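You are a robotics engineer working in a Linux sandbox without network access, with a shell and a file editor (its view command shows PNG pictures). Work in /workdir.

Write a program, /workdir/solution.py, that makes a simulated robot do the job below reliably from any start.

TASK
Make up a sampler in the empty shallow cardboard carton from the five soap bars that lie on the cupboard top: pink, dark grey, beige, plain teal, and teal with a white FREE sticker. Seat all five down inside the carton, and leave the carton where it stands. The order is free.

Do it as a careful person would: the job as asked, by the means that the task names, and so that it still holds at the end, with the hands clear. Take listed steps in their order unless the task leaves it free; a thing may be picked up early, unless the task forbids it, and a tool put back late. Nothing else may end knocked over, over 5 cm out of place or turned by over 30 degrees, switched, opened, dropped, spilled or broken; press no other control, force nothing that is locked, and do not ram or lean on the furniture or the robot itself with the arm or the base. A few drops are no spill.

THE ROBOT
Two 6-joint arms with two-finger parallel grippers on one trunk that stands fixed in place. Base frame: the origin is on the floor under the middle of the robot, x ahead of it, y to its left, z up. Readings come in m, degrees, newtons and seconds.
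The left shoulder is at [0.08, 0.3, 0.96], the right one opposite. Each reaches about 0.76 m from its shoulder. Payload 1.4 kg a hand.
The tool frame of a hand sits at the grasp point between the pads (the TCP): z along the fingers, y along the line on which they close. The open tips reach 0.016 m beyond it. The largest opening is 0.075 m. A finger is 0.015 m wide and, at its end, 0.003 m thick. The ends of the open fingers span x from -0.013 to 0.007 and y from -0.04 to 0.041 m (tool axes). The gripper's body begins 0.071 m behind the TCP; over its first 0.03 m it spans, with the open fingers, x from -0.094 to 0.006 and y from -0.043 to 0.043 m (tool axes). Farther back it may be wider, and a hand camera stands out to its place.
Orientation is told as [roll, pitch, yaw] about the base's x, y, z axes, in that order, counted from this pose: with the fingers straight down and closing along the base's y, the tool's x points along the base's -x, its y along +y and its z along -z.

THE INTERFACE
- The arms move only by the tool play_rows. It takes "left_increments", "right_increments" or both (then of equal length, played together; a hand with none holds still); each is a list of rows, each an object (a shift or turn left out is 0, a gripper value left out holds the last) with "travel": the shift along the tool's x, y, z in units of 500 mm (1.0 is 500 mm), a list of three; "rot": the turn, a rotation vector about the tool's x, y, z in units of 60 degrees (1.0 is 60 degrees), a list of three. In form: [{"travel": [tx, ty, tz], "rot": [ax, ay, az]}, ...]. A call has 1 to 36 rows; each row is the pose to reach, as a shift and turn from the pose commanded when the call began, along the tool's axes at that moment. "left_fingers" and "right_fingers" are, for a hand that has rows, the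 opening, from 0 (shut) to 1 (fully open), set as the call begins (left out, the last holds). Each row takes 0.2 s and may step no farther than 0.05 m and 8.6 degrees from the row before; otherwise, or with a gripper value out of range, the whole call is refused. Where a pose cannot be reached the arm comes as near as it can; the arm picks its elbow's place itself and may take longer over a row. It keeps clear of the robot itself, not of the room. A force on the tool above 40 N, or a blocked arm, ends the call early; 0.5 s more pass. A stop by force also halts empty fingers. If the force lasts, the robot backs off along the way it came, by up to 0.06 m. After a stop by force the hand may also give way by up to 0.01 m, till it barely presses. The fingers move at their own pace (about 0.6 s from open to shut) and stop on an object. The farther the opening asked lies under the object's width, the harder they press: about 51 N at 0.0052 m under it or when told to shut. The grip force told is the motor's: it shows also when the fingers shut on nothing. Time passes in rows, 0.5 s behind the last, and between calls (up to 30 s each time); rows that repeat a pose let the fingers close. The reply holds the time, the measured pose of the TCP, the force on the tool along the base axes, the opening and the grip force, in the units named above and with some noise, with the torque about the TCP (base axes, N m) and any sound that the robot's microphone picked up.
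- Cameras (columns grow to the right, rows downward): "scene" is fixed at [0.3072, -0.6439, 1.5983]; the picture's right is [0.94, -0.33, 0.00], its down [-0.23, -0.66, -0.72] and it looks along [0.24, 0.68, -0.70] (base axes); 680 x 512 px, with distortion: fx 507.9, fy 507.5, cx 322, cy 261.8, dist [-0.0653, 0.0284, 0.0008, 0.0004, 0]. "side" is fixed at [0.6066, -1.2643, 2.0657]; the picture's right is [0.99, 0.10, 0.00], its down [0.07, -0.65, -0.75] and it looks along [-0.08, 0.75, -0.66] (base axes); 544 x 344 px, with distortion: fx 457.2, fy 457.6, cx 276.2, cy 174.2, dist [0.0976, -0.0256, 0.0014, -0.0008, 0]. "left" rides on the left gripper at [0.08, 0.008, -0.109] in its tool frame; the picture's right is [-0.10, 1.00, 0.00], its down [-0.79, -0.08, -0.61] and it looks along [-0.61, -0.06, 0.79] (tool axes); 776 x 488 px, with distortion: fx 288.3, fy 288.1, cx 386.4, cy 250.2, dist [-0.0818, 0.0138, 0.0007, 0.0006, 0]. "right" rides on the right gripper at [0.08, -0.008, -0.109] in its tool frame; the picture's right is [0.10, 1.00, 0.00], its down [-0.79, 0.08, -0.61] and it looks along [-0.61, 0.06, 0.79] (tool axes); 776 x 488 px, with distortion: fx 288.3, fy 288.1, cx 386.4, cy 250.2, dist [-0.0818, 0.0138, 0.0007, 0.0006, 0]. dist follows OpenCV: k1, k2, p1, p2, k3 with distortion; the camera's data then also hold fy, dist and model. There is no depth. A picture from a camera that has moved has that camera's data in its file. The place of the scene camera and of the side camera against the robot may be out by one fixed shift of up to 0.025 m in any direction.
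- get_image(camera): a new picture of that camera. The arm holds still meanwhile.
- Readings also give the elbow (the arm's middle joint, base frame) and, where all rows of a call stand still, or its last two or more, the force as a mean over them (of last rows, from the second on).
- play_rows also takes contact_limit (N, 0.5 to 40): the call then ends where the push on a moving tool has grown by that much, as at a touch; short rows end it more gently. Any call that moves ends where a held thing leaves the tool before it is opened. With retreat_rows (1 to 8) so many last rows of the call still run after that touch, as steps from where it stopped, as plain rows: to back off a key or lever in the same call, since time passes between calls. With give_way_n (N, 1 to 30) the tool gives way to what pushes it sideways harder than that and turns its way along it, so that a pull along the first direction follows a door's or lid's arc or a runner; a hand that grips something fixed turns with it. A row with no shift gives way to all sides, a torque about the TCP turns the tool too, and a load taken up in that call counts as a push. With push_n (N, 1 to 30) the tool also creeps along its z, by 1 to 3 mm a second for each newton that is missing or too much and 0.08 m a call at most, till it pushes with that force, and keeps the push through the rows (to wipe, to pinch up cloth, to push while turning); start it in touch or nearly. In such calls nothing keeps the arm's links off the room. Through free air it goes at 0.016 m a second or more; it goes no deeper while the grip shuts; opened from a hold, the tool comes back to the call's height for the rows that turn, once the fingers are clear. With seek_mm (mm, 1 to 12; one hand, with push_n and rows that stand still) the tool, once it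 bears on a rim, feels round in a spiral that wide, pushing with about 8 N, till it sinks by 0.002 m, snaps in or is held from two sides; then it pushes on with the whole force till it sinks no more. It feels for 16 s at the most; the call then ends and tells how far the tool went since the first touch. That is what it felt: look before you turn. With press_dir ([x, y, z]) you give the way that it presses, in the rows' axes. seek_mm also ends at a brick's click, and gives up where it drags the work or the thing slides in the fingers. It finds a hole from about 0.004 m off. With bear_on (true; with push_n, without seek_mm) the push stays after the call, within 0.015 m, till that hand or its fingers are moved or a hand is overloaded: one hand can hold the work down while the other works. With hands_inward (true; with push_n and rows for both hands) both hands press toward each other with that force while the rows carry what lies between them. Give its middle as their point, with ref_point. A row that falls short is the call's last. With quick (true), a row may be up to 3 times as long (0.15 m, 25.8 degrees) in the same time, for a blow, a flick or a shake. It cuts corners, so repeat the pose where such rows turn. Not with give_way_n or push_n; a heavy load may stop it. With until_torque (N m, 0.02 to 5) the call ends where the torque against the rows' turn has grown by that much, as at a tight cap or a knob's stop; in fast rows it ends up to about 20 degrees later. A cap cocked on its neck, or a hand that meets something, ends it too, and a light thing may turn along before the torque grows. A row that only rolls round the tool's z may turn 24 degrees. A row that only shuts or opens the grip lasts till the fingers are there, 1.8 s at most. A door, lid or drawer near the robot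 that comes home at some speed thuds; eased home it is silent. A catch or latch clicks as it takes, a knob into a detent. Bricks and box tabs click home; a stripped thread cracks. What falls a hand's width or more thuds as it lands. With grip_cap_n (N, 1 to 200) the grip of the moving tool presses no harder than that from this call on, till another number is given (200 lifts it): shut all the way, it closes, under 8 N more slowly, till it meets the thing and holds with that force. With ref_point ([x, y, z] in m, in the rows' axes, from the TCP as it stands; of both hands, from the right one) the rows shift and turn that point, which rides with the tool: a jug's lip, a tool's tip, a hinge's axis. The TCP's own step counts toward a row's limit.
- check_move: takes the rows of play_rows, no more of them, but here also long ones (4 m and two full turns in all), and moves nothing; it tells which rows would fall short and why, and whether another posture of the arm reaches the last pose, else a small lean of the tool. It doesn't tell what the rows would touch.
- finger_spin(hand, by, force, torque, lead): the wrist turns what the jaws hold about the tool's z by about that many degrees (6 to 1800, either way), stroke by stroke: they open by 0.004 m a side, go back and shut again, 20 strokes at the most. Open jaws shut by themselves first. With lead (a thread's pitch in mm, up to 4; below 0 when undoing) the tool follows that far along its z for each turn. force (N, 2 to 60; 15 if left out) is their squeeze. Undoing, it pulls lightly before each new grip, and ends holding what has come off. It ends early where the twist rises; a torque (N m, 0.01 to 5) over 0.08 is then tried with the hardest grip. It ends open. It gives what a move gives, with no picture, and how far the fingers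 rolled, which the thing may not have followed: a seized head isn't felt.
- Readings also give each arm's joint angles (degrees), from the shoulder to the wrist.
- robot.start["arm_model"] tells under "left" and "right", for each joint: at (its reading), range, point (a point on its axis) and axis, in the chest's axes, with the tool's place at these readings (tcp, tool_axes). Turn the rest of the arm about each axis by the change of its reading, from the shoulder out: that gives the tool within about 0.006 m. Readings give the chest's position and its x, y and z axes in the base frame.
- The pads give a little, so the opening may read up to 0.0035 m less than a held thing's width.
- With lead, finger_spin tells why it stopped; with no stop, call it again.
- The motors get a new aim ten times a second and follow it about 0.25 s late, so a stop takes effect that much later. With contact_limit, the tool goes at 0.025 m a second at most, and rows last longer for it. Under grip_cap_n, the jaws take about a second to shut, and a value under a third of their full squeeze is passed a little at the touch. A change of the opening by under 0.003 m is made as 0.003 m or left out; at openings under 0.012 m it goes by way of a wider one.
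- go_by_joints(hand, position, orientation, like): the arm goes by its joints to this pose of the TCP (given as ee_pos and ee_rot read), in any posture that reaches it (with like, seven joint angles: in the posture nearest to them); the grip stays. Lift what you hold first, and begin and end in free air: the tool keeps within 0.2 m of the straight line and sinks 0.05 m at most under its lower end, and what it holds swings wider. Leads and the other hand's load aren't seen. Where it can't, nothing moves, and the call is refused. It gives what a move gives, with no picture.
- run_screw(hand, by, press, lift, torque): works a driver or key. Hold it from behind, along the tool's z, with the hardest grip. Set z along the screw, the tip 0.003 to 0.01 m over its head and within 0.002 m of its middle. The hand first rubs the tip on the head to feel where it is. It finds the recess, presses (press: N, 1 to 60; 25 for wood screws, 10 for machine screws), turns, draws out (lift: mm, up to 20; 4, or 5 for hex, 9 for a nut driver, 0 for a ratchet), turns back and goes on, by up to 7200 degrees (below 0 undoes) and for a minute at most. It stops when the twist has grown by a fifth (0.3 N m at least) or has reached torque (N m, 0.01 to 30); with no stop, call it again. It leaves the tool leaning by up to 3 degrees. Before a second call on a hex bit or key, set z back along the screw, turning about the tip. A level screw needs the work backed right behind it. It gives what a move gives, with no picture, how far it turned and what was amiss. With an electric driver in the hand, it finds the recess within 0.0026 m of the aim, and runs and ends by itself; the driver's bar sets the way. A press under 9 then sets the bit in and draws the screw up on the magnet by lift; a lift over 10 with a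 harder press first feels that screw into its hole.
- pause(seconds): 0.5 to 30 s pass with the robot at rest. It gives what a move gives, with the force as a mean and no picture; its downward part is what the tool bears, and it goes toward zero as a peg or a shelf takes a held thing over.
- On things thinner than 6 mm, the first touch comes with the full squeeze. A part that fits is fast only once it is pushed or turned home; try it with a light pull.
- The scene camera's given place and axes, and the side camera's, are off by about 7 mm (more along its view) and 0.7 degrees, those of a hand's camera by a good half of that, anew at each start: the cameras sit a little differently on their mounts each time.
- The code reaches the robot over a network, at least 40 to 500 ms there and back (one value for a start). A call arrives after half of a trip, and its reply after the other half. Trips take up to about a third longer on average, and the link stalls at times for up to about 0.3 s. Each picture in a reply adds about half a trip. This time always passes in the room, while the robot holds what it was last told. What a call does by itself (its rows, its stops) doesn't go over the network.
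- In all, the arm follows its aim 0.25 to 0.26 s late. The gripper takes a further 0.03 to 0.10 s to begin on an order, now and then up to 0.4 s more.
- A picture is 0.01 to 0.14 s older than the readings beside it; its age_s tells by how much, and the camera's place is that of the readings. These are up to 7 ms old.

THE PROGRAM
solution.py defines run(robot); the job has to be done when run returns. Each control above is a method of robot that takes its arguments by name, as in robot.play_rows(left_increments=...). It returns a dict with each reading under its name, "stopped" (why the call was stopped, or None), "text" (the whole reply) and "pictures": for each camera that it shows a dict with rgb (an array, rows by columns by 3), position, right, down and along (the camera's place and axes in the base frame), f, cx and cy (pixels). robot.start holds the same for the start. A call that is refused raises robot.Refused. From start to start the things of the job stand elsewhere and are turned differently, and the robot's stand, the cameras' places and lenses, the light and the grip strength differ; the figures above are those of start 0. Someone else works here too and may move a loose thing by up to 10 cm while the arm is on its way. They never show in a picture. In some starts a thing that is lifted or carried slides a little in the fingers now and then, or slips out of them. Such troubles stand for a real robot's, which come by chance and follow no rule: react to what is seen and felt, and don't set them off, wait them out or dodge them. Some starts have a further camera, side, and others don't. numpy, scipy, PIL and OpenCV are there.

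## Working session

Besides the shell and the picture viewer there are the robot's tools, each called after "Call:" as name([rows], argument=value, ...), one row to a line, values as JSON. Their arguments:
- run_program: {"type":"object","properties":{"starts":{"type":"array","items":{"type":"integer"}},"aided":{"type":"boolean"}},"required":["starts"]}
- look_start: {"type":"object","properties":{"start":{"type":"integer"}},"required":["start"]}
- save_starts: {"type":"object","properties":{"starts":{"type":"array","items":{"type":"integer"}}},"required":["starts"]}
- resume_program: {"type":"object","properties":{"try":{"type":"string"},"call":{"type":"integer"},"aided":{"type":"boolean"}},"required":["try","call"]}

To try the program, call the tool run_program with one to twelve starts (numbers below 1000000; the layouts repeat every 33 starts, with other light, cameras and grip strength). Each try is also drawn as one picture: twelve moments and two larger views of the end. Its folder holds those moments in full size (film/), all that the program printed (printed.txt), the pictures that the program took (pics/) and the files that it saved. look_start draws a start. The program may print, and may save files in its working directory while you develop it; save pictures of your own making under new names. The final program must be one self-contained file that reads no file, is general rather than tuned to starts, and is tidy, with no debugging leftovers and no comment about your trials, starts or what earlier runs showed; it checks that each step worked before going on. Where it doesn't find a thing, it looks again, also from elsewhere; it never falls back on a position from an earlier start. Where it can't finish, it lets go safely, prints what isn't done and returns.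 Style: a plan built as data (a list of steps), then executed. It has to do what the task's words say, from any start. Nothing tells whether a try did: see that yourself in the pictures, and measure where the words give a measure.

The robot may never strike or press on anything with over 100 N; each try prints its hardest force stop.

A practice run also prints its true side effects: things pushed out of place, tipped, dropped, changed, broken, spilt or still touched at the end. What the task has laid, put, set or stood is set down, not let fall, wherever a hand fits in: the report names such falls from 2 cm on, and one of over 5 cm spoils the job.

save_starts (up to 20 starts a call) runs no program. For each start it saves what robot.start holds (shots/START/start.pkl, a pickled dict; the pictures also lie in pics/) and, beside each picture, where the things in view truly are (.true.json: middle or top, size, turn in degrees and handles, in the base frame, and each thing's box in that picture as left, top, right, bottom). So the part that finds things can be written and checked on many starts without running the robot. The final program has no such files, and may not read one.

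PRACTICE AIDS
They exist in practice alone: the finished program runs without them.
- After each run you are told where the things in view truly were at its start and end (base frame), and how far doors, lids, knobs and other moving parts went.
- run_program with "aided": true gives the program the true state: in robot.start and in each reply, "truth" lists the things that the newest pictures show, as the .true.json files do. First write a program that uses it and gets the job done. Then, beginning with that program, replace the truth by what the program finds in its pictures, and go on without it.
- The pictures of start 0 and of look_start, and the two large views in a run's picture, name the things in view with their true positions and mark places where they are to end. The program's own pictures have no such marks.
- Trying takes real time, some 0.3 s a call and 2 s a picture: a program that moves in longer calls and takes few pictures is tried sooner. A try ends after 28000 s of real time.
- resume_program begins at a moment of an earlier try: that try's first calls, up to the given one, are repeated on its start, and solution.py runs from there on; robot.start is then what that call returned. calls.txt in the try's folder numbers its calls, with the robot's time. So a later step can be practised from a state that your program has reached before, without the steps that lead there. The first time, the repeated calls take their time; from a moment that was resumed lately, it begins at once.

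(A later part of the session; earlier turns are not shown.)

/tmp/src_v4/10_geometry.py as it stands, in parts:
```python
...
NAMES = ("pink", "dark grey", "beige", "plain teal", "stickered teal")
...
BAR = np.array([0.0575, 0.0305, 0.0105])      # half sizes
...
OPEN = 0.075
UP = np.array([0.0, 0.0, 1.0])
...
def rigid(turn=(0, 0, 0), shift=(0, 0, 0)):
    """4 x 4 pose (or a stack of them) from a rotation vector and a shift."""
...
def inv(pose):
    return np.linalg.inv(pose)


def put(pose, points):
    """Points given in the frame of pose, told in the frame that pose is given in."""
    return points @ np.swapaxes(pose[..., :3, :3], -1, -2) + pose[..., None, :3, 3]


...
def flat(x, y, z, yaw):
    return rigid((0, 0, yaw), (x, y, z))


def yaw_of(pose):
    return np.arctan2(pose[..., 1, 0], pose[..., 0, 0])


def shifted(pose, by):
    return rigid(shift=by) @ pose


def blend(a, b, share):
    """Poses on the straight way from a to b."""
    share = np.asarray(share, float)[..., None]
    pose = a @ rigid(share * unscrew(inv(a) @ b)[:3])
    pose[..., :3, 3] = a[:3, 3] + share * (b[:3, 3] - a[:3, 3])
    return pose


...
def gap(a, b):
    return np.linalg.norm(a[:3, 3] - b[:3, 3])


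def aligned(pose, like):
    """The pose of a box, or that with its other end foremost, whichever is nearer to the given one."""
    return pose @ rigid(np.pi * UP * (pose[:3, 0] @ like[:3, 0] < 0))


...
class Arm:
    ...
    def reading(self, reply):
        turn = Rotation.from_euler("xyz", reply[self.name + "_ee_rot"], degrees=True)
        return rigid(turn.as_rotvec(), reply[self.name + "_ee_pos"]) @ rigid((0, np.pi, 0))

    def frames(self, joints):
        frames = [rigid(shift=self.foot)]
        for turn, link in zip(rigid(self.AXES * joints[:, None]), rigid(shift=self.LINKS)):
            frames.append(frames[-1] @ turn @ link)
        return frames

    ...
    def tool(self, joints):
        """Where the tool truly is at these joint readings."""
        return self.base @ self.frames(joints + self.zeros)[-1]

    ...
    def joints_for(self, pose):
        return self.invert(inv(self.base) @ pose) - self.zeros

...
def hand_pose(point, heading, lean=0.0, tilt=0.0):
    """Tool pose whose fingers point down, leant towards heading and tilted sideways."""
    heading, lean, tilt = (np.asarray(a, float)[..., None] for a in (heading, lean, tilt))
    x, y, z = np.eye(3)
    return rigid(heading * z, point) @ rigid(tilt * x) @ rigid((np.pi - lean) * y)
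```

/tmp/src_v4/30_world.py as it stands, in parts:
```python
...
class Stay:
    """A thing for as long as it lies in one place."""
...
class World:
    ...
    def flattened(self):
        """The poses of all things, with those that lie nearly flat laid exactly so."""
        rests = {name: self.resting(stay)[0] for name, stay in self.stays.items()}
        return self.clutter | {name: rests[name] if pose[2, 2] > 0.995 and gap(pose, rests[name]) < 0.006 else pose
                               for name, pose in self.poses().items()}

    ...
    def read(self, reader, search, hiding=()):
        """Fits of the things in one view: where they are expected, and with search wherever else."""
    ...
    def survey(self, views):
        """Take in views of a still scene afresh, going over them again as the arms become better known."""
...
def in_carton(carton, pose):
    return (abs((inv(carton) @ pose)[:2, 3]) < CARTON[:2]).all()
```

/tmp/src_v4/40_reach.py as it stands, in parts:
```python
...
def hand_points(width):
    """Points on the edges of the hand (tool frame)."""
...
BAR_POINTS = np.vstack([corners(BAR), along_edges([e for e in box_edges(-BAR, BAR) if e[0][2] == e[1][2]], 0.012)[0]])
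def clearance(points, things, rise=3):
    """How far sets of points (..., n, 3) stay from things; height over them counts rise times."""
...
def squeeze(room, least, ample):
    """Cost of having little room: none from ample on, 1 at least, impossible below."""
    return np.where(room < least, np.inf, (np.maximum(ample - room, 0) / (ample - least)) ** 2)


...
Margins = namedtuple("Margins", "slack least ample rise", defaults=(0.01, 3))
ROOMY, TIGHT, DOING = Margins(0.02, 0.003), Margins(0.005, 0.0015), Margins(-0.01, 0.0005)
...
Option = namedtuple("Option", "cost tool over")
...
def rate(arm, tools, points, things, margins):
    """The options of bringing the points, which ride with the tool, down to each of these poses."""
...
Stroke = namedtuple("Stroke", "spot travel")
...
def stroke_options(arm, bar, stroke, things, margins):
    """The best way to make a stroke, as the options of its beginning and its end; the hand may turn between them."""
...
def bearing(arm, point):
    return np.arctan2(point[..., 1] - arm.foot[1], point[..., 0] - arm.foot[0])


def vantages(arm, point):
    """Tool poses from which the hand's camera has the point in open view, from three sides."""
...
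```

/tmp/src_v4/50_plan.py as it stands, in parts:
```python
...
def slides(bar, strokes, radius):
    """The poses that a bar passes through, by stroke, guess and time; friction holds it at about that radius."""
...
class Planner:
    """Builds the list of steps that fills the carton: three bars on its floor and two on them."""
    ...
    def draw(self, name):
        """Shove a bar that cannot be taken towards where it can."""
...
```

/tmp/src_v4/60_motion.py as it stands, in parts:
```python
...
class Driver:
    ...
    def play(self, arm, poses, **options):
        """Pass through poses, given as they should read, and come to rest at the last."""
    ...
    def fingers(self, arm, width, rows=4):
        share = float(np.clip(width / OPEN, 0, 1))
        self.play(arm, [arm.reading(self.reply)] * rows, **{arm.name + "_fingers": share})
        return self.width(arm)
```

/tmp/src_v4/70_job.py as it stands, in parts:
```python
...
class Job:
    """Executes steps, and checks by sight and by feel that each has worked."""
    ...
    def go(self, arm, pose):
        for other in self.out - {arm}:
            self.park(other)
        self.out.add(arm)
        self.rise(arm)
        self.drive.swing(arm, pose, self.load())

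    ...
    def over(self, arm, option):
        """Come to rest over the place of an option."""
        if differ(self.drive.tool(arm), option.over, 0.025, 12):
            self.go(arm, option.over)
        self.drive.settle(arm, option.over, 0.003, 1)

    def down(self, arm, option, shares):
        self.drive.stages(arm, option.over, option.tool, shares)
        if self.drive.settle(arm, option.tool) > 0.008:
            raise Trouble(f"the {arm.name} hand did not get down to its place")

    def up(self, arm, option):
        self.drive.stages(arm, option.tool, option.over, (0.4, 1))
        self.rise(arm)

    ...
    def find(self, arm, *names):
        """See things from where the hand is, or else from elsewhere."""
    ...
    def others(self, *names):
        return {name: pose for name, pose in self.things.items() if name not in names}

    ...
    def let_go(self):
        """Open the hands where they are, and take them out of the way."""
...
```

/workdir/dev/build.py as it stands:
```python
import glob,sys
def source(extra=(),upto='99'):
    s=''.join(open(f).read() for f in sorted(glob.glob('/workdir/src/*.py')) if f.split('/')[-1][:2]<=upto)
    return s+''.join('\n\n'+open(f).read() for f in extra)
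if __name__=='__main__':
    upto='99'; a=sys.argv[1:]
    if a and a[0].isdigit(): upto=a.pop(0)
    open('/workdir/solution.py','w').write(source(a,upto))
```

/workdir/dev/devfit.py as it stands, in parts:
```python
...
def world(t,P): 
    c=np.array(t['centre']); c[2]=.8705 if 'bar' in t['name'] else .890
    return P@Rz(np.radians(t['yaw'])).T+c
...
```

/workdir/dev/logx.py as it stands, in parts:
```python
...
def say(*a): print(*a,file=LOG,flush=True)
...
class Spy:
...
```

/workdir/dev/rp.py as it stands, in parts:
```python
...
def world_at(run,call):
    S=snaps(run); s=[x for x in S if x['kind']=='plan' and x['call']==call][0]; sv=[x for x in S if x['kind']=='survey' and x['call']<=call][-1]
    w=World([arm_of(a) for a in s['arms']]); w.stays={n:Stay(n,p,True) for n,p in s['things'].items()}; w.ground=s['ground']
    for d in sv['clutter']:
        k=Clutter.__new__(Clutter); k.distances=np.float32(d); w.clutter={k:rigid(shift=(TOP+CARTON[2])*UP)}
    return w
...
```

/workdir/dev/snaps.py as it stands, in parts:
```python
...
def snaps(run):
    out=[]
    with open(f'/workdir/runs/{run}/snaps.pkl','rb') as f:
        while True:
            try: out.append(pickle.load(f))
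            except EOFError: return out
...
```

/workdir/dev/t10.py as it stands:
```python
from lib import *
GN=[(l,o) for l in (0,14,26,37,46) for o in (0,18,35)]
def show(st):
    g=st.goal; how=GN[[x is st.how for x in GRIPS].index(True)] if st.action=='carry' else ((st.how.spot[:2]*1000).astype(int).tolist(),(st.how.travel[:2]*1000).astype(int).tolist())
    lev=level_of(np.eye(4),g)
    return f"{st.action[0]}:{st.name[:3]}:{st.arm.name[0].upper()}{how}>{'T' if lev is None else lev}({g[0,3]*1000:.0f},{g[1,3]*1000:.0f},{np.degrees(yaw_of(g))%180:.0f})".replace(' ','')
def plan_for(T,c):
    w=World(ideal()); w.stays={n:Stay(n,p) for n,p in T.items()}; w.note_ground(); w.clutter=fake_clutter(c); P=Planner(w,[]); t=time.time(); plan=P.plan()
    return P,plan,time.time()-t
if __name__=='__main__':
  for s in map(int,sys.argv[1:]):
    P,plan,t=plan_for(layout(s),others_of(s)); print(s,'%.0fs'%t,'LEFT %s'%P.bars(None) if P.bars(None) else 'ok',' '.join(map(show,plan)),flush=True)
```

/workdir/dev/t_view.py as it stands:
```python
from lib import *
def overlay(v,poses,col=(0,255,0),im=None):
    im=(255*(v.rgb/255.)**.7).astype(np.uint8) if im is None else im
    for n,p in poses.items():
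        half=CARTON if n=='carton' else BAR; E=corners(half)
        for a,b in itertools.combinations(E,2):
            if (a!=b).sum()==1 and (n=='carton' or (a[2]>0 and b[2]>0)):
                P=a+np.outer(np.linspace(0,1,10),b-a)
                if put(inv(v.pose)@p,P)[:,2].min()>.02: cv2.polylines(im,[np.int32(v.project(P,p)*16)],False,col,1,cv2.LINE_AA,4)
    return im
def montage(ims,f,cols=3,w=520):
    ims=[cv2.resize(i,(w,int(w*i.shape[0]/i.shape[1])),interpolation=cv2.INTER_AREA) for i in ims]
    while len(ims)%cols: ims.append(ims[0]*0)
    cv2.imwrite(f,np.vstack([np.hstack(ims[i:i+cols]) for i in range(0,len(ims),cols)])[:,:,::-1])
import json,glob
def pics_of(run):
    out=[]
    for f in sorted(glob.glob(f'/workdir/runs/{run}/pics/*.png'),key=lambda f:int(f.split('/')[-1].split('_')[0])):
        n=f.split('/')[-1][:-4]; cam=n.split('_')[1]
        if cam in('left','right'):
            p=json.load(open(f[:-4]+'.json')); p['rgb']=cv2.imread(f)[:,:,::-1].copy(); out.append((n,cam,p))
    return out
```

View /workdir/runs/021_start18/film.png

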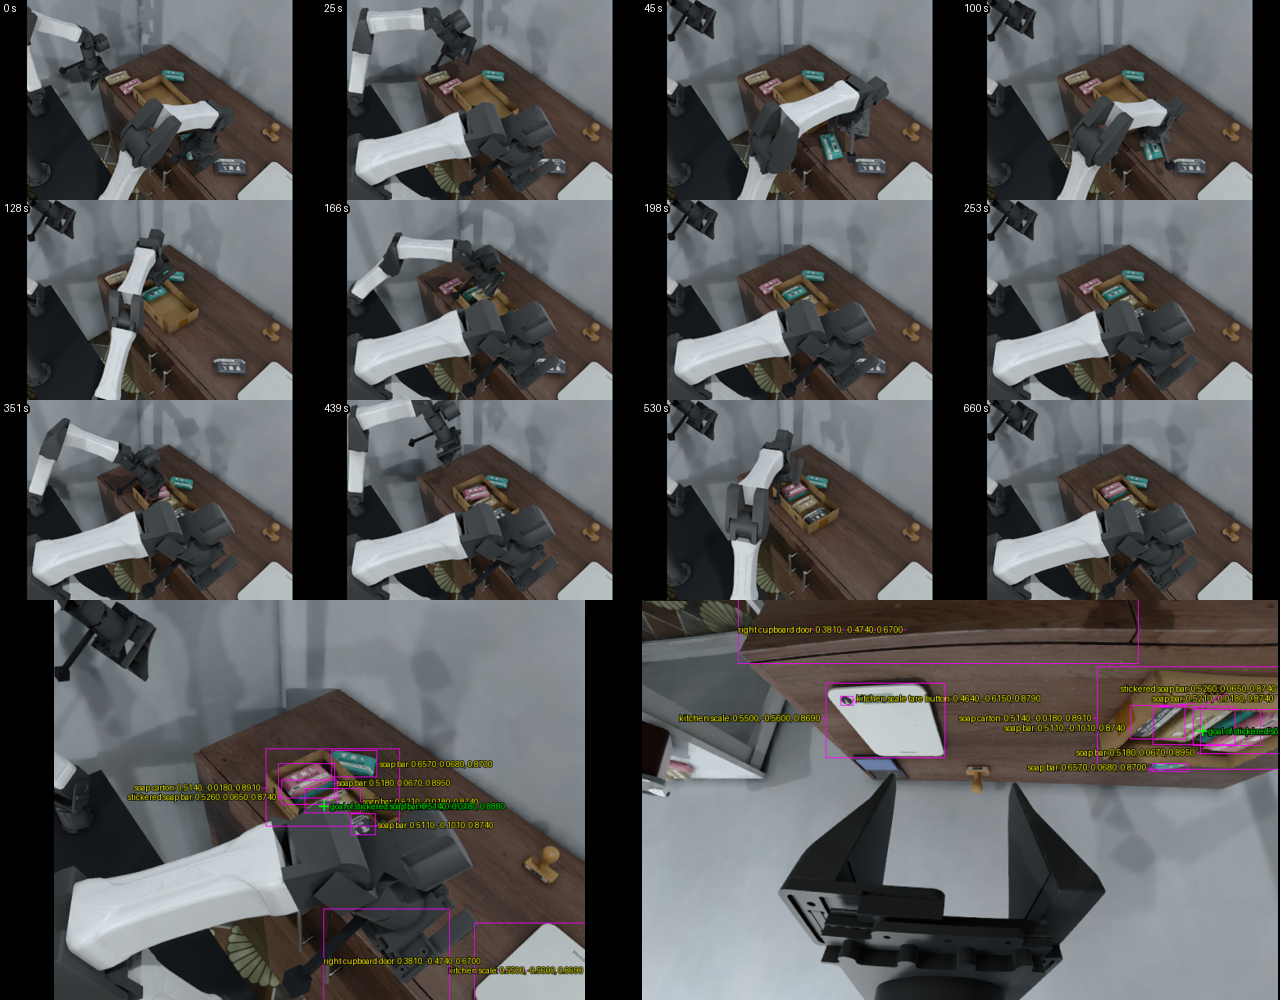

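```bash
cd /workdir/dev; sed -n '/STEP #116/,/SURVEY #208/p' ../runs/021_start18/log.txt | cut -c1-220; python3 - <<'E'
from snaps import *
S=snaps('021_start18'); last=None
for s in S:
    if s['kind']=='truth' and s['truth']:
        for t in s['truth']:
            if t['name']=='soap bar' and t['centre'][0]>.62:
                cur=(*t['centre'],t['yaw'])
                if cur!=last: print('#%d'%s['call'],cur)
                last=cur
E
python3 snaps.py 021_start18 124 162 179 181 228 230
```

```text
STEP #116 t=293 c:pla:L(46,35)>1(37,-7,90)
  look #120 t1.9 c1.1 d1.4 wob 2.9
  look #124 c1.2 wob 2.1
  look #127 t33.6 c0.6 b2.2 d1.1 wob 1.5
  TROUBLE #127 Outdated there is no way to take the plain teal bar w 0.0745
PLAN #129 122s c:pin:L(37,18)>1(62,0,75) s:pla:R([18,-57],[-1,29])>T(98,-148,44) s:pin:R([10,-35],[1,29])>1(87,9,90) LEFT
STEP #129 t=438 c:pin:L(37,18)>1(62,0,75)
  look #132 c0.6 b2.3 d1.0 p0.8 wob 1.0
  look #136 c0.8 p0.8 wob 1.2
  down #141 cost 0.5 lean 37 slack 0.89 0,0,-1 -1,0,2 0,1,0 1,1,-2 0,0,-2 F [-2.5  1.9 -0.1]
  up w 0.0605 -4,1,-4 -1,1,0 
  look #146 c1.3 d1.5 wob 2.2 held None
  look #149 c0.9 d1.0 wob 1.5 held None
  down #154 cost 0.0 lean 37 slack 0.93 0,1,-2 1,-1,5 -1,0,-1 1,0,-1 0,-1,-1 F [ 2.3 -1.2 -0.2]
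  release aim (61,0,4|75) believed (61,-0,5|-105)
  up w 0.0666 4,-1,9 1,0,1 
  look #159 c1.0 b1.0 d1.2 p+ wob 1.5
  done True (61,2,7|-105) carton (513,-21,890|87)
STEP #159 t=492 s:pla:R([18,-57],[-1,29])>T(98,-148,44)
  look #162 t1.5 c2.1 p1.6 wob 2.1
  down #170 cost 3.4 lean 56 slack 0.16 -1,1,-4 2,1,4 1,-1,2 -3,0,-7 2,0,4 -1,0,-4 F [4.4 0.  0. ]
  up w 0.0000 0,-1,-3 -1,1,-1 1,1,10 | stroke 3,0,4 1,-2,-1 -1,0,1
  look #179 c2.1 p1.2 wob 1.8
  look #181 c2.2 p1.2 wob 1.9
  TROUBLE #181 Trouble the plain teal is not where it was w 0.0749
SURVEY #208 20s ctbpd ct ct ct ctbp ctbpd ctbpd cbd c ct ctbpd ctbpd c(513,-22,889|87) t(657,63,870|-54) b(520,-22,874|178) p(516,39,895|-19) d(509,-104,874|177) s(526,63,874|178)
#5 (0.673, 0.111, 0.87, -48.0)
#124 (0.671, 0.046, 0.87, -52.0)
#179 (0.657, 0.068, 0.87, -54.0)
```

View /workdir/view/a.png

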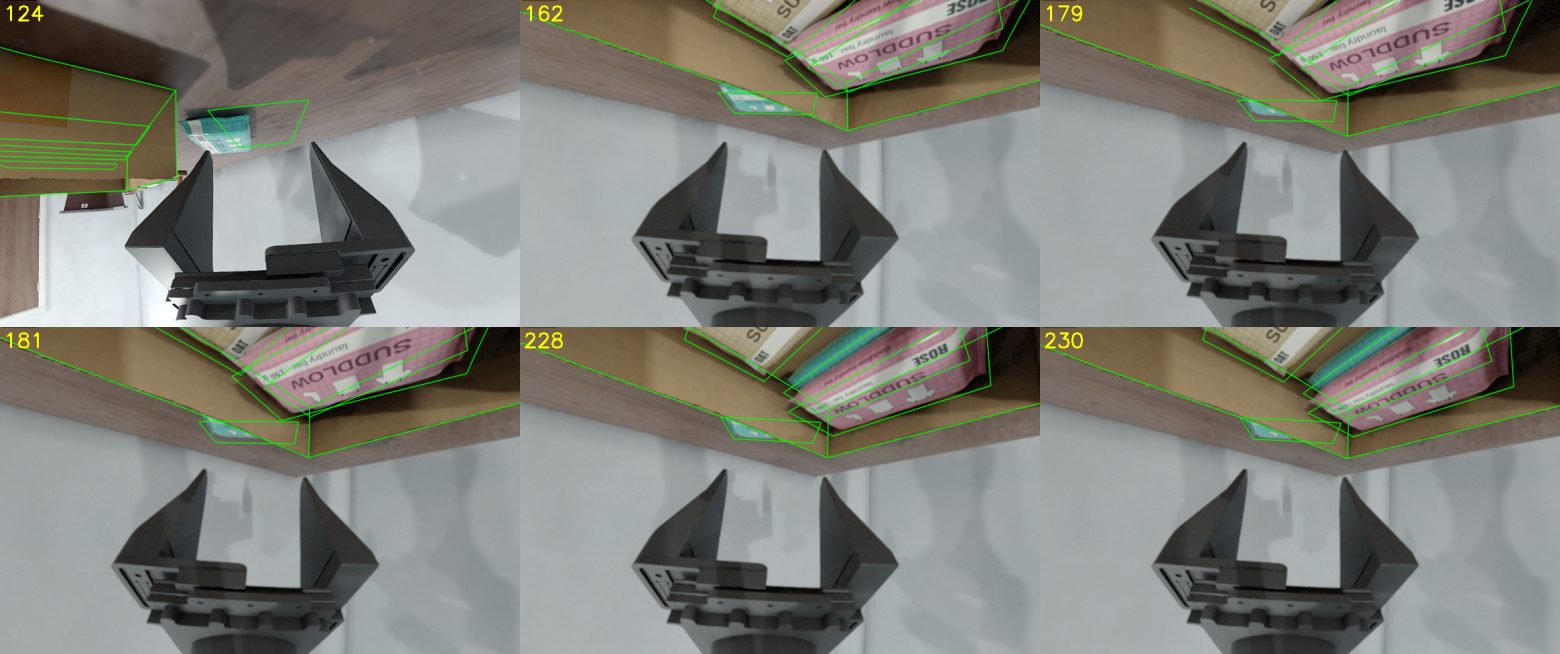

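```bash
cd /workdir/dev; cat rp.py mc2.py mc.py | cut -c1-260; grep -h "STEP\|TROUBLE" ../runs/02[1]*/log.txt ../runs/01[6-9]*/log.txt | grep -c TROUBLE; for r in ../runs/01[6-9]* ../runs/021*; do echo $r $(grep -o 'look #[0-9]* .*' $r/log.txt | grep -oE ' [tpbds][0-9]{2,}\.[0-9]' | tr '\n' ' ') '|' $(grep -o 'PLAN #[0-9]* [0-9]*s' $r/log.txt | awk '{print $3}' | tr '\n' ' ') $(tail -1 $r/log.txt); done
```

```text
from snaps import *
from t10 import show
def world_at(run,call):
    S=snaps(run); s=[x for x in S if x['kind']=='plan' and x['call']==call][0]; sv=[x for x in S if x['kind']=='survey' and x['call']<=call][-1]
    w=World([arm_of(a) for a in s['arms']]); w.stays={n:Stay(n,p,True) for n,p in s['things'].items()}; w.ground=s['ground']
    for d in sv['clutter']:
        k=Clutter.__new__(Clutter); k.distances=np.float32(d); w.clutter={k:rigid(shift=(TOP+CARTON[2])*UP)}
    return w
if __name__=='__main__':
    for call in sys.argv[2:]:
        P=Planner(world_at(sys.argv[1],int(call)),[]); t=time.time(); p=P.plan(); print(call,'%.0fs'%(time.time()-t),' '.join(map(show,p)),'LEFT'*bool(P.bars(None)),flush=True)
from mc import *
def trial(seed,verbose=False):
    rng=np.random.default_rng(seed); s=int(rng.integers(20)); T=layout(s); cl=fake_clutter(others_of(s)); w=World(ideal()); w.clutter=cl
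    w.stays={n:Stay(n,p) for n,p in T.items()}; w.note_ground(); name=NAMES[rng.choice(5,p=[.1,.2,.15,.4,.15])]
    T={n:T[n] for n in ('carton',name)}; p=T[name]
    while True:
        if seed%2: a=rng.uniform(0,2*np.pi); d=np.r_[np.cos(a),np.sin(a),0]*rng.uniform(.05,.1)
        else: d=(T['carton']-p)[:3,3]*(1,1,0)*rng.uniform(.1,.8)+np.r_[rng.normal(0,.02,2),0]
        q=flat(*(p[:3,3]+d),rng.uniform(0,np.pi))
        if not in_carton(T['carton'],q) and clearance(put(q,BAR_POINTS),{'carton':T['carton'],**cl})>.003 and q[0,3]<.76: break
    T[name]=q0=q; log=[]; t0=time.time()
    for k in range(9):
        w.stays={n:Stay(n,p) for n,p in T.items()}; w.note_ground(); P=Planner(w,[]); st=None
        for P.margins in (ROOMY,TIGHT):
            ok=np.isfinite(P.picking(name).min())
            st=None if ok else P.draw(name)
            if ok or st: break
        if not st: break
        st=st[0]; log.append(show(st)); d=np.cross(UP,st.how.travel)/np.linalg.norm(st.how.travel)
        T[name]=slides(T[name],Stroke((st.how.spot+d*rng.normal(0,.003))[None],st.how.travel[None]*.95),.064*np.exp(rng.normal(0,.2)))[0,1,-1]
    f=lambda c:'(%.0f,%.0f|%.0f)'%(*c[:2,3]*1000,np.degrees(yaw_of(c))%180)
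    if not ok or verbose: print(seed,'L%d'%s,'carton',f(T['carton']),name,f(q0),'->',f(T[name]),len(log),'ok' if ok else 'FAIL','%.0fs'%(time.time()-t0),flush=True)
    return ok,len(log),T,w,name
if __name__=='__main__':
    R=[trial(s)[:2] for s in range(*map(int,sys.argv[1:]))]; print('ok',np.mean([r[0] for r in R]),'strokes',np.bincount([r[1] for r in R]))
from t10 import *
def gen(seed):
    rng=np.random.default_rng(seed); s=int(rng.integers(20)) if seed%2 else int(rng.choice([0,17,3,4,16,5,6,13,19,9])); T0=layout(s); c=others_of(s); cl=fake_clutter(c)
    while True:
        T={}; off=np.r_[rng.uniform(-.015,.015,2),0]
        for n in sorted(T0,key=lambda n:n!='carton'):
            for _ in range(200):
                p=T0[n]; q=flat(*(p[:3,3]+off+np.r_[rng.uniform(-.02,.02,2)*(1 if n=='carton' else 2),0]),rng.uniform(-np.pi,np.pi))
                if n=='carton' or (not in_carton(T['carton'],q) and clearance(put(q,BAR_POINTS),{**T,**cl})>.02 and q[0,3]<.75): T[n]=q; break
        if len(T)==6: return s,T,c,rng
def fits(T,n,q):
    c=T['carton']; l=put(inv(c)@q,corners(BAR))
    if in_carton(c,q) and (abs(l[:,:2])>INSIDE).any(): return False
    same=[p for k,p in T.items() if k not in(n,'carton') and abs(p[2,3]-q[2,3])<.008]
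    return not same or clearance(put(q,BAR_POINTS),dict(enumerate(same)))>-.001
def sim(seed,verbose=False):
    s,T,c,rng=gen(seed); log=[]; t0=time.time(); w=World(ideal()); w.clutter=fake_clutter(c); c0=T['carton']; tmax=0
    w.stays={n:Stay(n,p) for n,p in T.items()}; w.note_ground()
    for k in range(36):
        w.stays={n:Stay(n,p) for n,p in T.items()}; P=Planner(w,[])
        if not P.bars(None): break
        t=time.time(); st=P.next_steps(); tight=P.margins is TIGHT; tmax=max(tmax,time.time()-t)
        if not st: break
        st=st[0]; log.append('!'*tight+show(st)); goal=T['carton']@st.goal
        for _ in range(50):
            if st.action=='carry': q=flat(*(goal[:3,3]+np.r_[rng.normal(0,.003,2),0]),yaw_of(goal)+rng.normal(0,.03))
            else:
                inside=in_carton(T['carton'],goal); d=np.cross(UP,st.how.travel)/np.linalg.norm(st.how.travel)
                tr=st.how.travel*(1+rng.normal(-.003,.002)/np.linalg.norm(st.how.travel))+d*rng.normal(0,.002)
                q=slides(T[st.name],Stroke((st.how.spot+d*rng.normal(0,.002))[None],tr[None]),(.02 if inside else .064)*np.exp(rng.normal(0,.2)))[0,1,-1]
            if fits(T,st.name,q): break
        else: q=goal
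        lev=level_of(T['carton'],T[st.name]); row=P.row(lev) if st.action=='shove' and lev is not None else []
        P.things[st.name]=q; P.close_up(row); T={n:P.things[n] for n in T}
    left=[n for n in NAMES if level_of(T['carton'],T[n]) is None]
    print(seed,'L%d'%s,'carton(%.0f,%.0f|%.0f)'%(*c0[:2,3]*1000,np.degrees(yaw_of(c0))),'%.0fs max%.0fs'%(time.time()-t0,tmax),len(log),'FAIL '+str(left) if left else 'ok','tight'*any('!' in l for l in log),' '.join(log) if left or verbose or len(log)>20 else 
    return T,w
if __name__=='__main__':
    a=sys.argv[1:]
    if a[0]=='v': 
        for seed in a[1:]: sim(int(seed),True)
    else:
        for seed in range(*map(int,a)): sim(seed)
37
../runs/016_start1 b17.2 | 39s 0s END #196 t=336
../runs/016_start3 | 44s 32s 19s 10s 0s 0s END #264 t=550
../runs/016_start4 | 32s 24s 14s 12s 12s 10s 8s 8s 1s 1s 0s 0s END #386 t=797
../runs/016_start5 | 27s 12s 5s 4s 0s END #215 t=402
../runs/016_start6 p37.5 | 36s 291s 5s 4s 0s END #203 t=654
../runs/016_start7 | 29s 23s 13s 0s END #184 t=389
../runs/017_start0 s40.0 | 68s 27s 15s 29s 20s 11s 19s 16s 21s 32s 18s 16s 4s 0s 0s 0s END #502 t=1027
../runs/017_start16 | 58s 26s 18s 23s 21s 22s 14s 13s 16s 14s 18s 14s 13s 12s 177s 161s 182s 158s 185s 180s 122s 75s 71s END #733 t=2853
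../runs/017_start17 t33.8 | 52s 18s 24s 19s 16s 12s 9s 9s 5s 3s 2s 1s 0s END #480 t=843
../runs/017_start3 | 54s 19s 18s 20s 13s 0s 0s END #321 t=621
../runs/017_start4 p33.6 | 61s 23s 23s 18s 15s 15s 12s 16s 14s 7s 2s 0s END #364 t=744
../runs/018_start16 | 39s 26s 24s 22s 0s 0s END #327 t=567
../runs/018_start8 s50.4 | 36s 1s 0s END #211 t=336
../runs/018_start9 | 28s 16s 14s 13s 1s 0s END #210 t=444
../runs/019_start10 | 24s 8s 5s 6s 0s END #283 t=557
../runs/019_start11 | 30s 11s 10s 11s 1s 0s END #296 t=580
../runs/019_start2 | 26s 2s 0s END #203 t=409
../runs/019_start49 | 39s 23s 23s 29s 21s 16s 14s 1s 1s 0s END #420 t=931
../runs/021_start12 s32.5 | 36s 13s 8s 5s 1s 0s END #231 t=516
../runs/021_start13 | 38s 20s 13s 10s 8s 4s 1s 0s END #288 t=651
../runs/021_start14 | 51s 3s 0s END #203 t=434
../runs/021_start15 d35.7 | 65s 20s 15s 10s 7s 1s 0s END #271 t=540
../runs/021_start18 t33.6 p30.5 | 22s 122s 114s 949s 104s END #259 t=1901
../runs/021_start19 | 50s 43s 58s 38s 24s 23s 10s 2s 0s END #392 t=987
```

```bash
cd /workdir/dev; export OMP_NUM_THREADS=1 OPENBLAS_NUM_THREADS=1; cat > t19.py <<'E'
from rp import *
import cProfile,pstats
w=world_at('021_start18',257); P=Planner(w,[]); name='plain teal'
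for P.margins in (ROOMY,TIGHT):
    o=P.shove
    def spy(name,strokes,ends,costs,things):
        print('finite',np.isfinite(costs).sum(),'of',len(costs))
        for at in np.argsort(costs)[:25]:
            if np.isfinite(costs[at]):
                st=Stroke(strokes.spot[at],strokes.travel[at])
                print(' %.1f'%costs[at],(st.spot@P.things[name][:3,:3]*1000)[:2],st.travel[:2]*1000,[ '%.1f'%stroke_options(a,P.things[name],st,things,P.margins)[0].cost for a in P.arms],ends[at][:2,3]*1000,np.degrees(yaw_of(ends[at])).round())
    P.shove=spy; t=time.time(); P.draw(name); print(time.time()-t); P.shove=o
print({n:(p[:3,3]*1000,np.degrees(yaw_of(p))) for n,p in P.things.items() if isinstance(n,str)}); print(w.ground.reshape(-1,2))
E
python3 t19.py
python3 - <<'E'
from snaps import *
for r in sorted(glob.glob('/workdir/runs/0[12]*')):
    r=r.split('/')[-1]
    if r<'016' or r.startswith('020'): continue
    try: S=snaps(r)
    except Exception as e: continue
    log=open(f'/workdir/runs/{r}/log.txt').read()
    for s in S:
        if s['kind']=='look':
            for n,(p,sg) in s['before'].items():
                if sg and n in s['after'] and n!='carton' and gap(p,s['after'][n])>.02 and not in_carton(s['after']['carton'],p):
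                    q=s['after'][n]; print(r,s['call'],n,p[:2,3]*1000,'->',q[:2,3]*1000,'d %.0f'%(gap(p,q)*1000),'turn %.0f'%np.degrees(yaw_of(inv(p)@q)),'room %.0f'%(1000*clearance(put(q,BAR_POINTS),{k:v for k,v in s['after'].items() if k!=n})))
E
```

```text
finite 48 of 180
 0.9 [ 40.  -30.5] [19.76 56.65] ['inf', 'inf'] [668.13 120.26] -45.0
 1.9 [ 57.5 -20. ] [-1.21 89.99] ['inf', 'inf'] [641.43 147.87] -40.0
 2.4 [ 57.5 -10. ] [-1.21 89.99] ['inf', 'inf'] [637.72 140.77] -32.0
 4.4 [ 57.5 -20. ] [-0.81 59.99] ['inf', 'inf'] [647.13 120.71] -45.0
 6.3 [ 20.  -30.5] [19.76 56.65] ['inf', 'inf'] [676.92 120.53] -55.0
 9.0 [ 40.  -30.5] [48.68 35.07] ['inf', 'inf'] [685.71  95.72] -31.0
 9.0 [  0.  -30.5] [19.76 56.65] ['inf', 'inf'] [679.9  114.47] -68.0
 9.0 [ 20.  -30.5] [ 9.88 28.33] ['inf', 'inf'] [666.77  92.31] -55.0
 9.1 [  0.  -30.5] [ 9.88 28.33] ['inf', 'inf'] [668.37  89.54] -61.0
 9.2 [ 40.  -30.5] [ 9.88 28.33] ['inf', 'inf'] [662.74  92.35] -50.0
 9.2 [ 57.5 -10. ] [-0.81 59.99] ['inf', 'inf'] [644.33 116.68] -41.0
 9.3 [ 20.  -30.5] [48.68 35.07] ['inf', 'inf'] [696.41 101.32] -40.0
 9.3 [ 20.  -30.5] [24.34 17.54] ['inf', 'inf'] [676.89  82.91] -47.0
 9.4 [ 40.  -30.5] [24.34 17.54] ['inf', 'inf'] [671.44  80.95] -43.0
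 9.5 [ 57.5 -20. ] [-35.07  48.68] ['inf', 'inf'] [632.59 114.95] -65.0
 9.5 [-20.  -30.5] [19.76 56.65] ['inf', 'inf'] [674.28 106.71] -77.0
 9.5 [-20.  -30.5] [24.34 17.54] ['inf', 'inf'] [680.94  77.29] -61.0
 9.5 [  0.  -30.5] [24.34 17.54] ['inf', 'inf'] [681.01  81.6 ] -54.0
 9.7 [-20.  -30.5] [ 9.88 28.33] ['inf', 'inf'] [666.18  85.4 ] -65.0
 9.7 [57.5  0. ] [-0.81 59.99] ['inf', 'inf'] [643.22 111.57] -36.0
 9.8 [ 57.5 -20. ] [-0.4 30. ] ['inf', 'inf'] [652.22  92.71] -50.0
 9.9 [-40.  -30.5] [19.76 56.65] ['inf', 'inf'] [665.38 101.36] -80.0
 9.9 [ 57.5 -20. ] [-17.54  24.34] ['inf', 'inf'] [644.1   89.67] -59.0
 10.0 [ 57.5 -10. ] [-35.07  48.68] ['inf', 'inf'] [626.79 114.97] -60.0
 10.0 [ 57.5 -10. ] [-0.4 30. ] ['inf', 'inf'] [650.75  91.01] -48.0
7.512709856033325
finite 49 of 180
 0.9 [ 40.  -30.5] [19.76 56.65] ['inf', 'inf'] [668.13 120.26] -45.0
 1.9 [ 57.5 -20. ] [-1.21 89.99] ['inf', 'inf'] [641.43 147.87] -40.0
 2.4 [ 57.5 -10. ] [-1.21 89.99] ['inf', 'inf'] [637.72 140.77] -32.0
 3.5 [ 57.5 -20. ] [-0.81 59.99] ['inf', 'inf'] [647.13 120.71] -45.0
 4.6 [ 40.  -30.5] [73.02 52.61] ['inf', 'inf'] [700.3  108.17] -19.0
 6.2 [ 20.  -30.5] [19.76 56.65] ['inf', 'inf'] [676.92 120.53] -55.0
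 6.5 [ 57.5 -10. ] [-35.07  48.68] ['inf', 'inf'] [626.79 114.97] -60.0
 7.4 [ 40.  -30.5] [48.68 35.07] ['inf', 'inf'] [685.71  95.72] -31.0
 7.8 [ 20.  -30.5] [48.68 35.07] ['inf', 'inf'] [696.41 101.32] -40.0
 9.0 [  0.  -30.5] [19.76 56.65] ['inf', 'inf'] [679.9  114.47] -68.0
 9.0 [ 20.  -30.5] [ 9.88 28.33] ['inf', 'inf'] [666.77  92.31] -55.0
 9.0 [  0.  -30.5] [ 9.88 28.33] ['inf', 'inf'] [668.37  89.54] -61.0
 9.1 [ 40.  -30.5] [ 9.88 28.33] ['inf', 'inf'] [662.74  92.35] -50.0
 9.1 [ 57.5 -10. ] [-0.81 59.99] ['inf', 'inf'] [644.33 116.68] -41.0
 9.3 [ 20.  -30.5] [24.34 17.54] ['inf', 'inf'] [676.89  82.91] -47.0
 9.3 [ 40.  -30.5] [24.34 17.54] ['inf', 'inf'] [671.44  80.95] -43.0
 9.4 [57.5  0. ] [-1.21 89.99] ['inf', 'inf'] [637.29 132.42] -26.0
 9.4 [ 57.5 -20. ] [-35.07  48.68] ['inf', 'inf'] [632.59 114.95] -65.0
 9.4 [-20.  -30.5] [19.76 56.65] ['inf', 'inf'] [674.28 106.71] -77.0
 9.4 [-20.  -30.5] [24.34 17.54] ['inf', 'inf'] [680.94  77.29] -61.0
 9.5 [  0.  -30.5] [24.34 17.54] ['inf', 'inf'] [681.01  81.6 ] -54.0
 9.6 [-20.  -30.5] [ 9.88 28.33] ['inf', 'inf'] [666.18  85.4 ] -65.0
 9.7 [57.5  0. ] [-0.81 59.99] ['inf', 'inf'] [643.22 111.57] -36.0
 9.8 [ 57.5 -20. ] [-0.4 30. ] ['inf', 'inf'] [652.22  92.71] -50.0
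 9.8 [-40.  -30.5] [19.76 56.65] ['inf', 'inf'] [665.38 101.36] -80.0
7.499354839324951
{'carton': (array([513.01, -20.82, 890.  ]), np.float64(86.92272505518446)), 'plain teal': (array([656.67,  64.07, 870.5 ]), np.float64(-54.22972666377957)), 'pink': (array([517.59,  64.44, 894.5 ]), np.float64(-3.966926171001846)), 'beige': (array([520.1 , -20.71, 873.5 ]), np.float64(177.29765930363484)), 'dark grey': (array([ 509.02, -103.41,  873.5 ]), np.float64(176.688390110189)), 'stickered teal': (array([526.52,  62.27, 873.5 ]), np.float64(177.6509968949249))}
[[ 0.74  0.08]
 [ 0.66  0.17]
 [ 0.51  0.28]
 [ 0.4   0.3 ]
 [ 0.4   0.3 ]
 [ 0.39  0.24]
 [ 0.41 -0.28]
 [ 0.45 -0.38]
 [ 0.54 -0.46]
 [ 0.54 -0.46]
 [ 0.58 -0.41]]
016_start1 40 beige [514.11 377.55] -> [533.75 400.73] d 30 turn 0 room 23
016_start6 104 pink [455.05 245.96] -> [442.97 169.49] d 77 turn 1 room 38
017_start0 290 stickered teal [ 600.33 -301.9 ] -> [ 671.48 -321.55] d 74 turn -6 room 50
017_start17 397 plain teal [699.6  248.73] -> [740.18 194.29] d 68 turn 1 room 50
017_start4 39 pink [484.28 167.06] -> [493.75 111.66] d 56 turn 2 room 14
018_start8 36 stickered teal [ 501.86 -252.36] -> [ 578.65 -296.53] d 89 turn -1 room 40
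021_start12 71 stickered teal [ 445.97 -188.67] -> [ 501.32 -168.1 ] d 59 turn -0 room 50
021_start15 157 dark grey [ 473.04 -356.17] -> [ 528.58 -325.56] d 63 turn 8 room 50
021_start18 127 plain teal [673.29 106.31] -> [671.16  40.96] d 65 turn -5 room 15
```

```bash
cd /workdir/dev; cat > dragx.py <<'E'
def run(robot):
    robot=Spy(robot); job=Job(robot); job.survey(); D=job.drive
    tips=hand_points(0.0); tips=tips[tips[:,2]>-.05]
    trials=[(0,0,5),(35,0,5),(45,90,5),(35,0,10),(50,-60,8),(20,0,3),(35,0,2),(45,45,5)]; k=0
    for name in list(NAMES)*2:
        if k>=len(trials): break
        lean,roll,N=trials[k]
        try:
            T=job.world.flattened(); bar=T[name]; arm=job.world.arms[int(bar[1,3]<0)]
            job.go(arm,next(vantages(arm,bar[:3,3]))); job.find(arm,name); bar=job.things[name]; others=job.others(name)
            best=None
            for sx in (-.03,.03):
              for ang in range(0,360,30):
                spot=bar[:3,:3]@(sx,0,BAR[2]); tr=.05*flat(0,0,0,np.radians(ang))[:3,0]
                way=slides(bar,Stroke((spot*(1,1,0))[None],tr[None]),.064)[0,1]
                room=clearance(put(way,BAR_POINTS),others).min()
                if tr@spot<0.0005 or cv2.pointPolygonTest(job.world.ground,tuple(way[-1,:2,3]),True)<0.0: continue
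                c=bar[:3,3]+spot; t=hand_pose(c,bearing(arm,c),np.radians(lean))@rigid(np.radians(roll)*UP)
                p=put(t,tips); low=p[p[:,2]<p[:,2].min()+.002].mean(0); t=shifted(t,np.r_[(c-low)[:2],c[2]-p[:,2].min()+.003])
                o=rate(arm,np.array([t,shifted(t,tr)]),hand_points(0.0),others,Margins(.02,.006,.02,1))
                cost=o.cost.max()+squeeze(room,.005,.03)
                if np.isfinite(cost) and (best is None or cost<best[0]): best=(cost,o,spot,tr,way[-1])
            if best is None: say('skip',name,trials[k]); continue
            _,o,spot,tr,pred=best; k+=1; begin,end=[Option(*(c[i] for c in o)) for i in (0,1)]
            D.fingers(arm,0,1); job.over(arm,begin); job.down(arm,begin,(.3,.6,.85,1))
            r0=arm.reading(D.reply); t0=D.tool(arm); r1=arm.frames(arm.joints_for(end.tool))[-1]
            D.play(arm,[r0]*8+list(blend(r0,r1,np.arange(1,11)/10)),push_n=N,press_dir=(r0[:3,:3].T@-UP).tolist())
            say('DRAG',name,'lean',lean,'roll',roll,'N',N,'spot',spot*1000,'travel',tr*1000,'tool moved',(D.tool(arm)-t0)[:3,3]*1000,'F',np.array(D.reply[arm.name+'_force']),D.reply['text'][:150].replace('\n',' '))
            job.up(arm,end); D.fingers(arm,OPEN,1); job.world.stays[name]=Stay(name,pred)
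            job.go(arm,next(vantages(arm,pred[:3,3]))); job.find(arm,name); now=aligned(job.things[name],bar)
            say('   RESULT moved',(now-bar)[:3,3]*1000,'turn %.0f'%np.degrees(yaw_of(inv(bar)@now)),'pred',(pred-bar)[:3,3]*1000,'%.0f'%np.degrees(yaw_of(inv(bar)@pred)),'spot moved',(put(now@inv(bar),(bar[:3,3]+spot)[None])[0]-bar[:3,3]-spot)*1000)
        except Trouble as e: say('trouble',e); job.let_go()
E
python3 build.py logx.py dragx.py
```

```text
(no output)
```

Call:
run_program(starts=[12], aided=true)

```text
start 12: the program ran to its end; ended at 321 s after 163 calls; force stops 0; side effects: none; picture: runs/022_start12/film.png
truly, at the start (base frame, m): soap bar middle [0.439, 0.201, 0.87], turned 162.0 degrees; soap carton middle [0.564, 0.012, 0.891], turned 169.0 degrees; soap bar middle [0.546, -0.308, 0.87], turned 100.0 degrees; soap bar middle [0.456, 0.338, 0.87], turned 56.0 degrees; soap bar middle [0.63, 0.202, 0.87], turned -50.0 degrees; stickered soap bar middle [0.457, -0.184, 0.87], turned -172.0 degrees; right cupboard door middle [0.381, -0.424, 0.67], turned to 0.0 degrees (shut 0.0, open 108.0); kitchen scale middle [0.55, -0.51, 0.869], turned -90.0 degrees; kitchen scale tare button middle [0.464, -0.565, 0.879], slid to -0.0 (shut 0.0, open 0.002); left cupboard door middle [0.381, 0.124, 0.67], turned to 0.0 degrees (shut 0.0, open 108.0); rubber stamp middle [0.752, -0.35, 0.899], turned -90.0 degrees
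truly, at the end (base frame, m): soap bar middle [0.446, 0.197, 0.87], turned 162.0 degrees; soap carton middle [0.564, 0.012, 0.891], turned 169.0 degrees; soap bar middle [0.547, -0.338, 0.87], turned 93.0 degrees; soap bar middle [0.455, 0.333, 0.87], turned 52.0 degrees; soap bar middle [0.613, 0.244, 0.87], turned -45.0 degrees; stickered soap bar middle [0.475, -0.192, 0.87], turned -173.0 degrees; kitchen scale tare button middle [0.464, -0.565, 0.879], slid to -0.0 (shut 0.0, open 0.002); kitchen scale middle [0.55, -0.51, 0.869], turned -90.0 degrees; left cupboard door middle [0.381, 0.124, 0.67], turned to 0.0 degrees (shut 0.0, open 108.0); right cupboard door middle [0.381, -0.424, 0.67], turned to 0.0 degrees (shut 0.0, open 108.0)
truly, parts that move: right cupboard door turns from 0 (shut) to 108 (open) degrees: 0 at the start, 0 to 0 on the way, 0 at the end; kitchen scale tare button slides from 0 (shut) to 2 (open) mm: -0 at the start, -0 to -0 on the way, -0 at the end; left cupboard door turns from 0 (shut) to 108 (open) degrees: 0 at the start, 0 to 0 on the way, 0 at the end
```

```bash
cd /workdir; grep -E 'DRAG|RESULT|skip|trouble|Error' runs/022_start12/log.txt | cut -c1-330
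```

```text
DRAG pink lean 0 roll 0 N 5 spot [-28.4   9.5  10.6] travel [-50.   0.   0.] tool moved [-33.5  -2.8  -3.6] F [ 6.2 -1.4  7.1] t: 92.2 left_ee_pos: [0.3812, 0.2018, 0.8974] left_ee_rot: [3.0, -8.2, -17.4] left_force: [6.2, -1.4, 7.1] left_moment: [0.04, -0.05, -0.03] left_widt
   RESULT moved [-20.3  -0.2   0.6] turn -1 pred [-49.3   2.4   0. ] 5 spot moved [-20.1   0.5   0.5]
DRAG dark grey lean 35 roll 0 N 5 spot [  5.3 -29.5  10.5] travel [-43.3 -25.    0. ] tool moved [-12.8 -22.   -3.7] F [3.8 0.6 4.6] t: 121.2 left_ee_pos: [0.3016, 0.4073, 1.1083] left_ee_rot: [5.5, -37.1, 6.6] left_force: [1.1, 0.6, 2.6] left_moment: [0.01, 0.0, 0.07] left_width: 0
   RESULT moved [-24.4 -14.7  -0.6] turn -20 pred [-35.3 -24.7   0. ] -15 spot moved [-34.7 -14.7  -0.6]
DRAG beige lean 45 roll 90 N 5 spot [16.6 25.  10.5] travel [50.  0.  0.] tool moved [ 59.1   2.3 -20.8] F [-3.8 -0.1  3.7] t: 153.8 left_ee_pos: [0.5188, 0.359, 0.8915] left_ee_rot: [51.8, 2.4, -81.1] left_force: [-3.8, -0.1, 3.7] left_moment: [0.01, 0.08, 0.0] left_width:
   RESULT moved [-2.6  0.9  0.3] turn 1 pred [44.7  4.5  0. ] -13 spot moved [-3.1  1.2  0.3]
DRAG plain teal lean 35 roll 0 N 10 spot [-19.3  22.9  10.5] travel [ 0. 50.  0.] tool moved [27.7 36.9 -7.6] F [-2.7 -1.6  6. ] t: 183.9 left_ee_pos: [0.6359, 0.257, 0.9055] left_ee_rot: [3.4, -47.0, -12.1] left_force: [-2.7, -1.6, 6.0] left_moment: [-0.13, 0.04, 0.0] left_widt
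   RESULT moved [-17.1  43.1   0.1] turn 5 pred [-4.3 47.   0. ] -10 spot moved [-19.1  41.3   0.1]
DRAG stickered teal lean 50 roll -60 N 8 spot [29.7  4.2 10.4] travel [50.  0.  0.] tool moved [70.6  5.6 -9.5] F [-5.  -0.2  7.3] t: 216.6 left_ee_pos: [0.3005, 0.4076, 1.1086] left_ee_rot: [5.8, -36.6, 6.7] left_force: [1.6, 0.7, 2.3] left_moment: [0.03, -0.03, 0.03] left_width:
   RESULT moved [18.6 -8.9  0.2] turn -1 pred [49.9  1.1  0. ] -2 spot moved [18.6 -9.3  0.3]
DRAG pink lean 20 roll 0 N 3 spot [ 28.2 -10.1  10.5] travel [50.  0.  0.] tool moved [ 54.1  -1.4 -11.5] F [-4.6  0.3  0.6] t: 250.4 left_ee_pos: [0.5038, 0.1827, 0.8961] left_ee_rot: [3.1, -25.0, -18.4] left_force: [-4.6, 0.3, 0.6] left_moment: [0.0, 0.01, 0.08] left_width
   RESULT moved [26.5 -3.4  0.6] turn 2 pred [49.2 -2.6  0. ] 5 spot moved [26.8 -2.4  0.7]
DRAG dark grey lean 35 roll 0 N 2 spot [ -5.  -29.6  10.5] travel [ 43.3 -25.    0. ] tool moved [ 55.8 -22.9  -4.8] F [-5.9  1.6  3.6] t: 282.1 left_ee_pos: [0.2996, 0.4061, 1.112] left_ee_rot: [5.7, -36.9, 6.8] left_force: [2.1, -0.3, 2.6] left_moment: [-0.02, 0.05, 0.04] left_width:
   RESULT moved [ 25.  -14.8   0.6] turn 13 pred [ 35.3 -24.7   0. ] 15 spot moved [ 31.7 -15.1   0.6]
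DRAG beige lean 45 roll 45 N 5 spot [16.3 25.1 10.5] travel [50.  0.  0.] tool moved [ 59.8   5.  -19.7] F [-2.6  0.4  3.4] t: 311.1 left_ee_pos: [0.5199, 0.3606, 0.8934] left_ee_rot: [43.9, -31.1, -49.2] left_force: [-2.6, 0.4, 3.4] left_moment: [0.0, 0.05, -0.05] left_wid
   RESULT moved [ 0.1 -3.4  0.4] turn -4 pred [44.6  4.5  0. ] -13 spot moved [ 1.9 -4.7  0.3]
```

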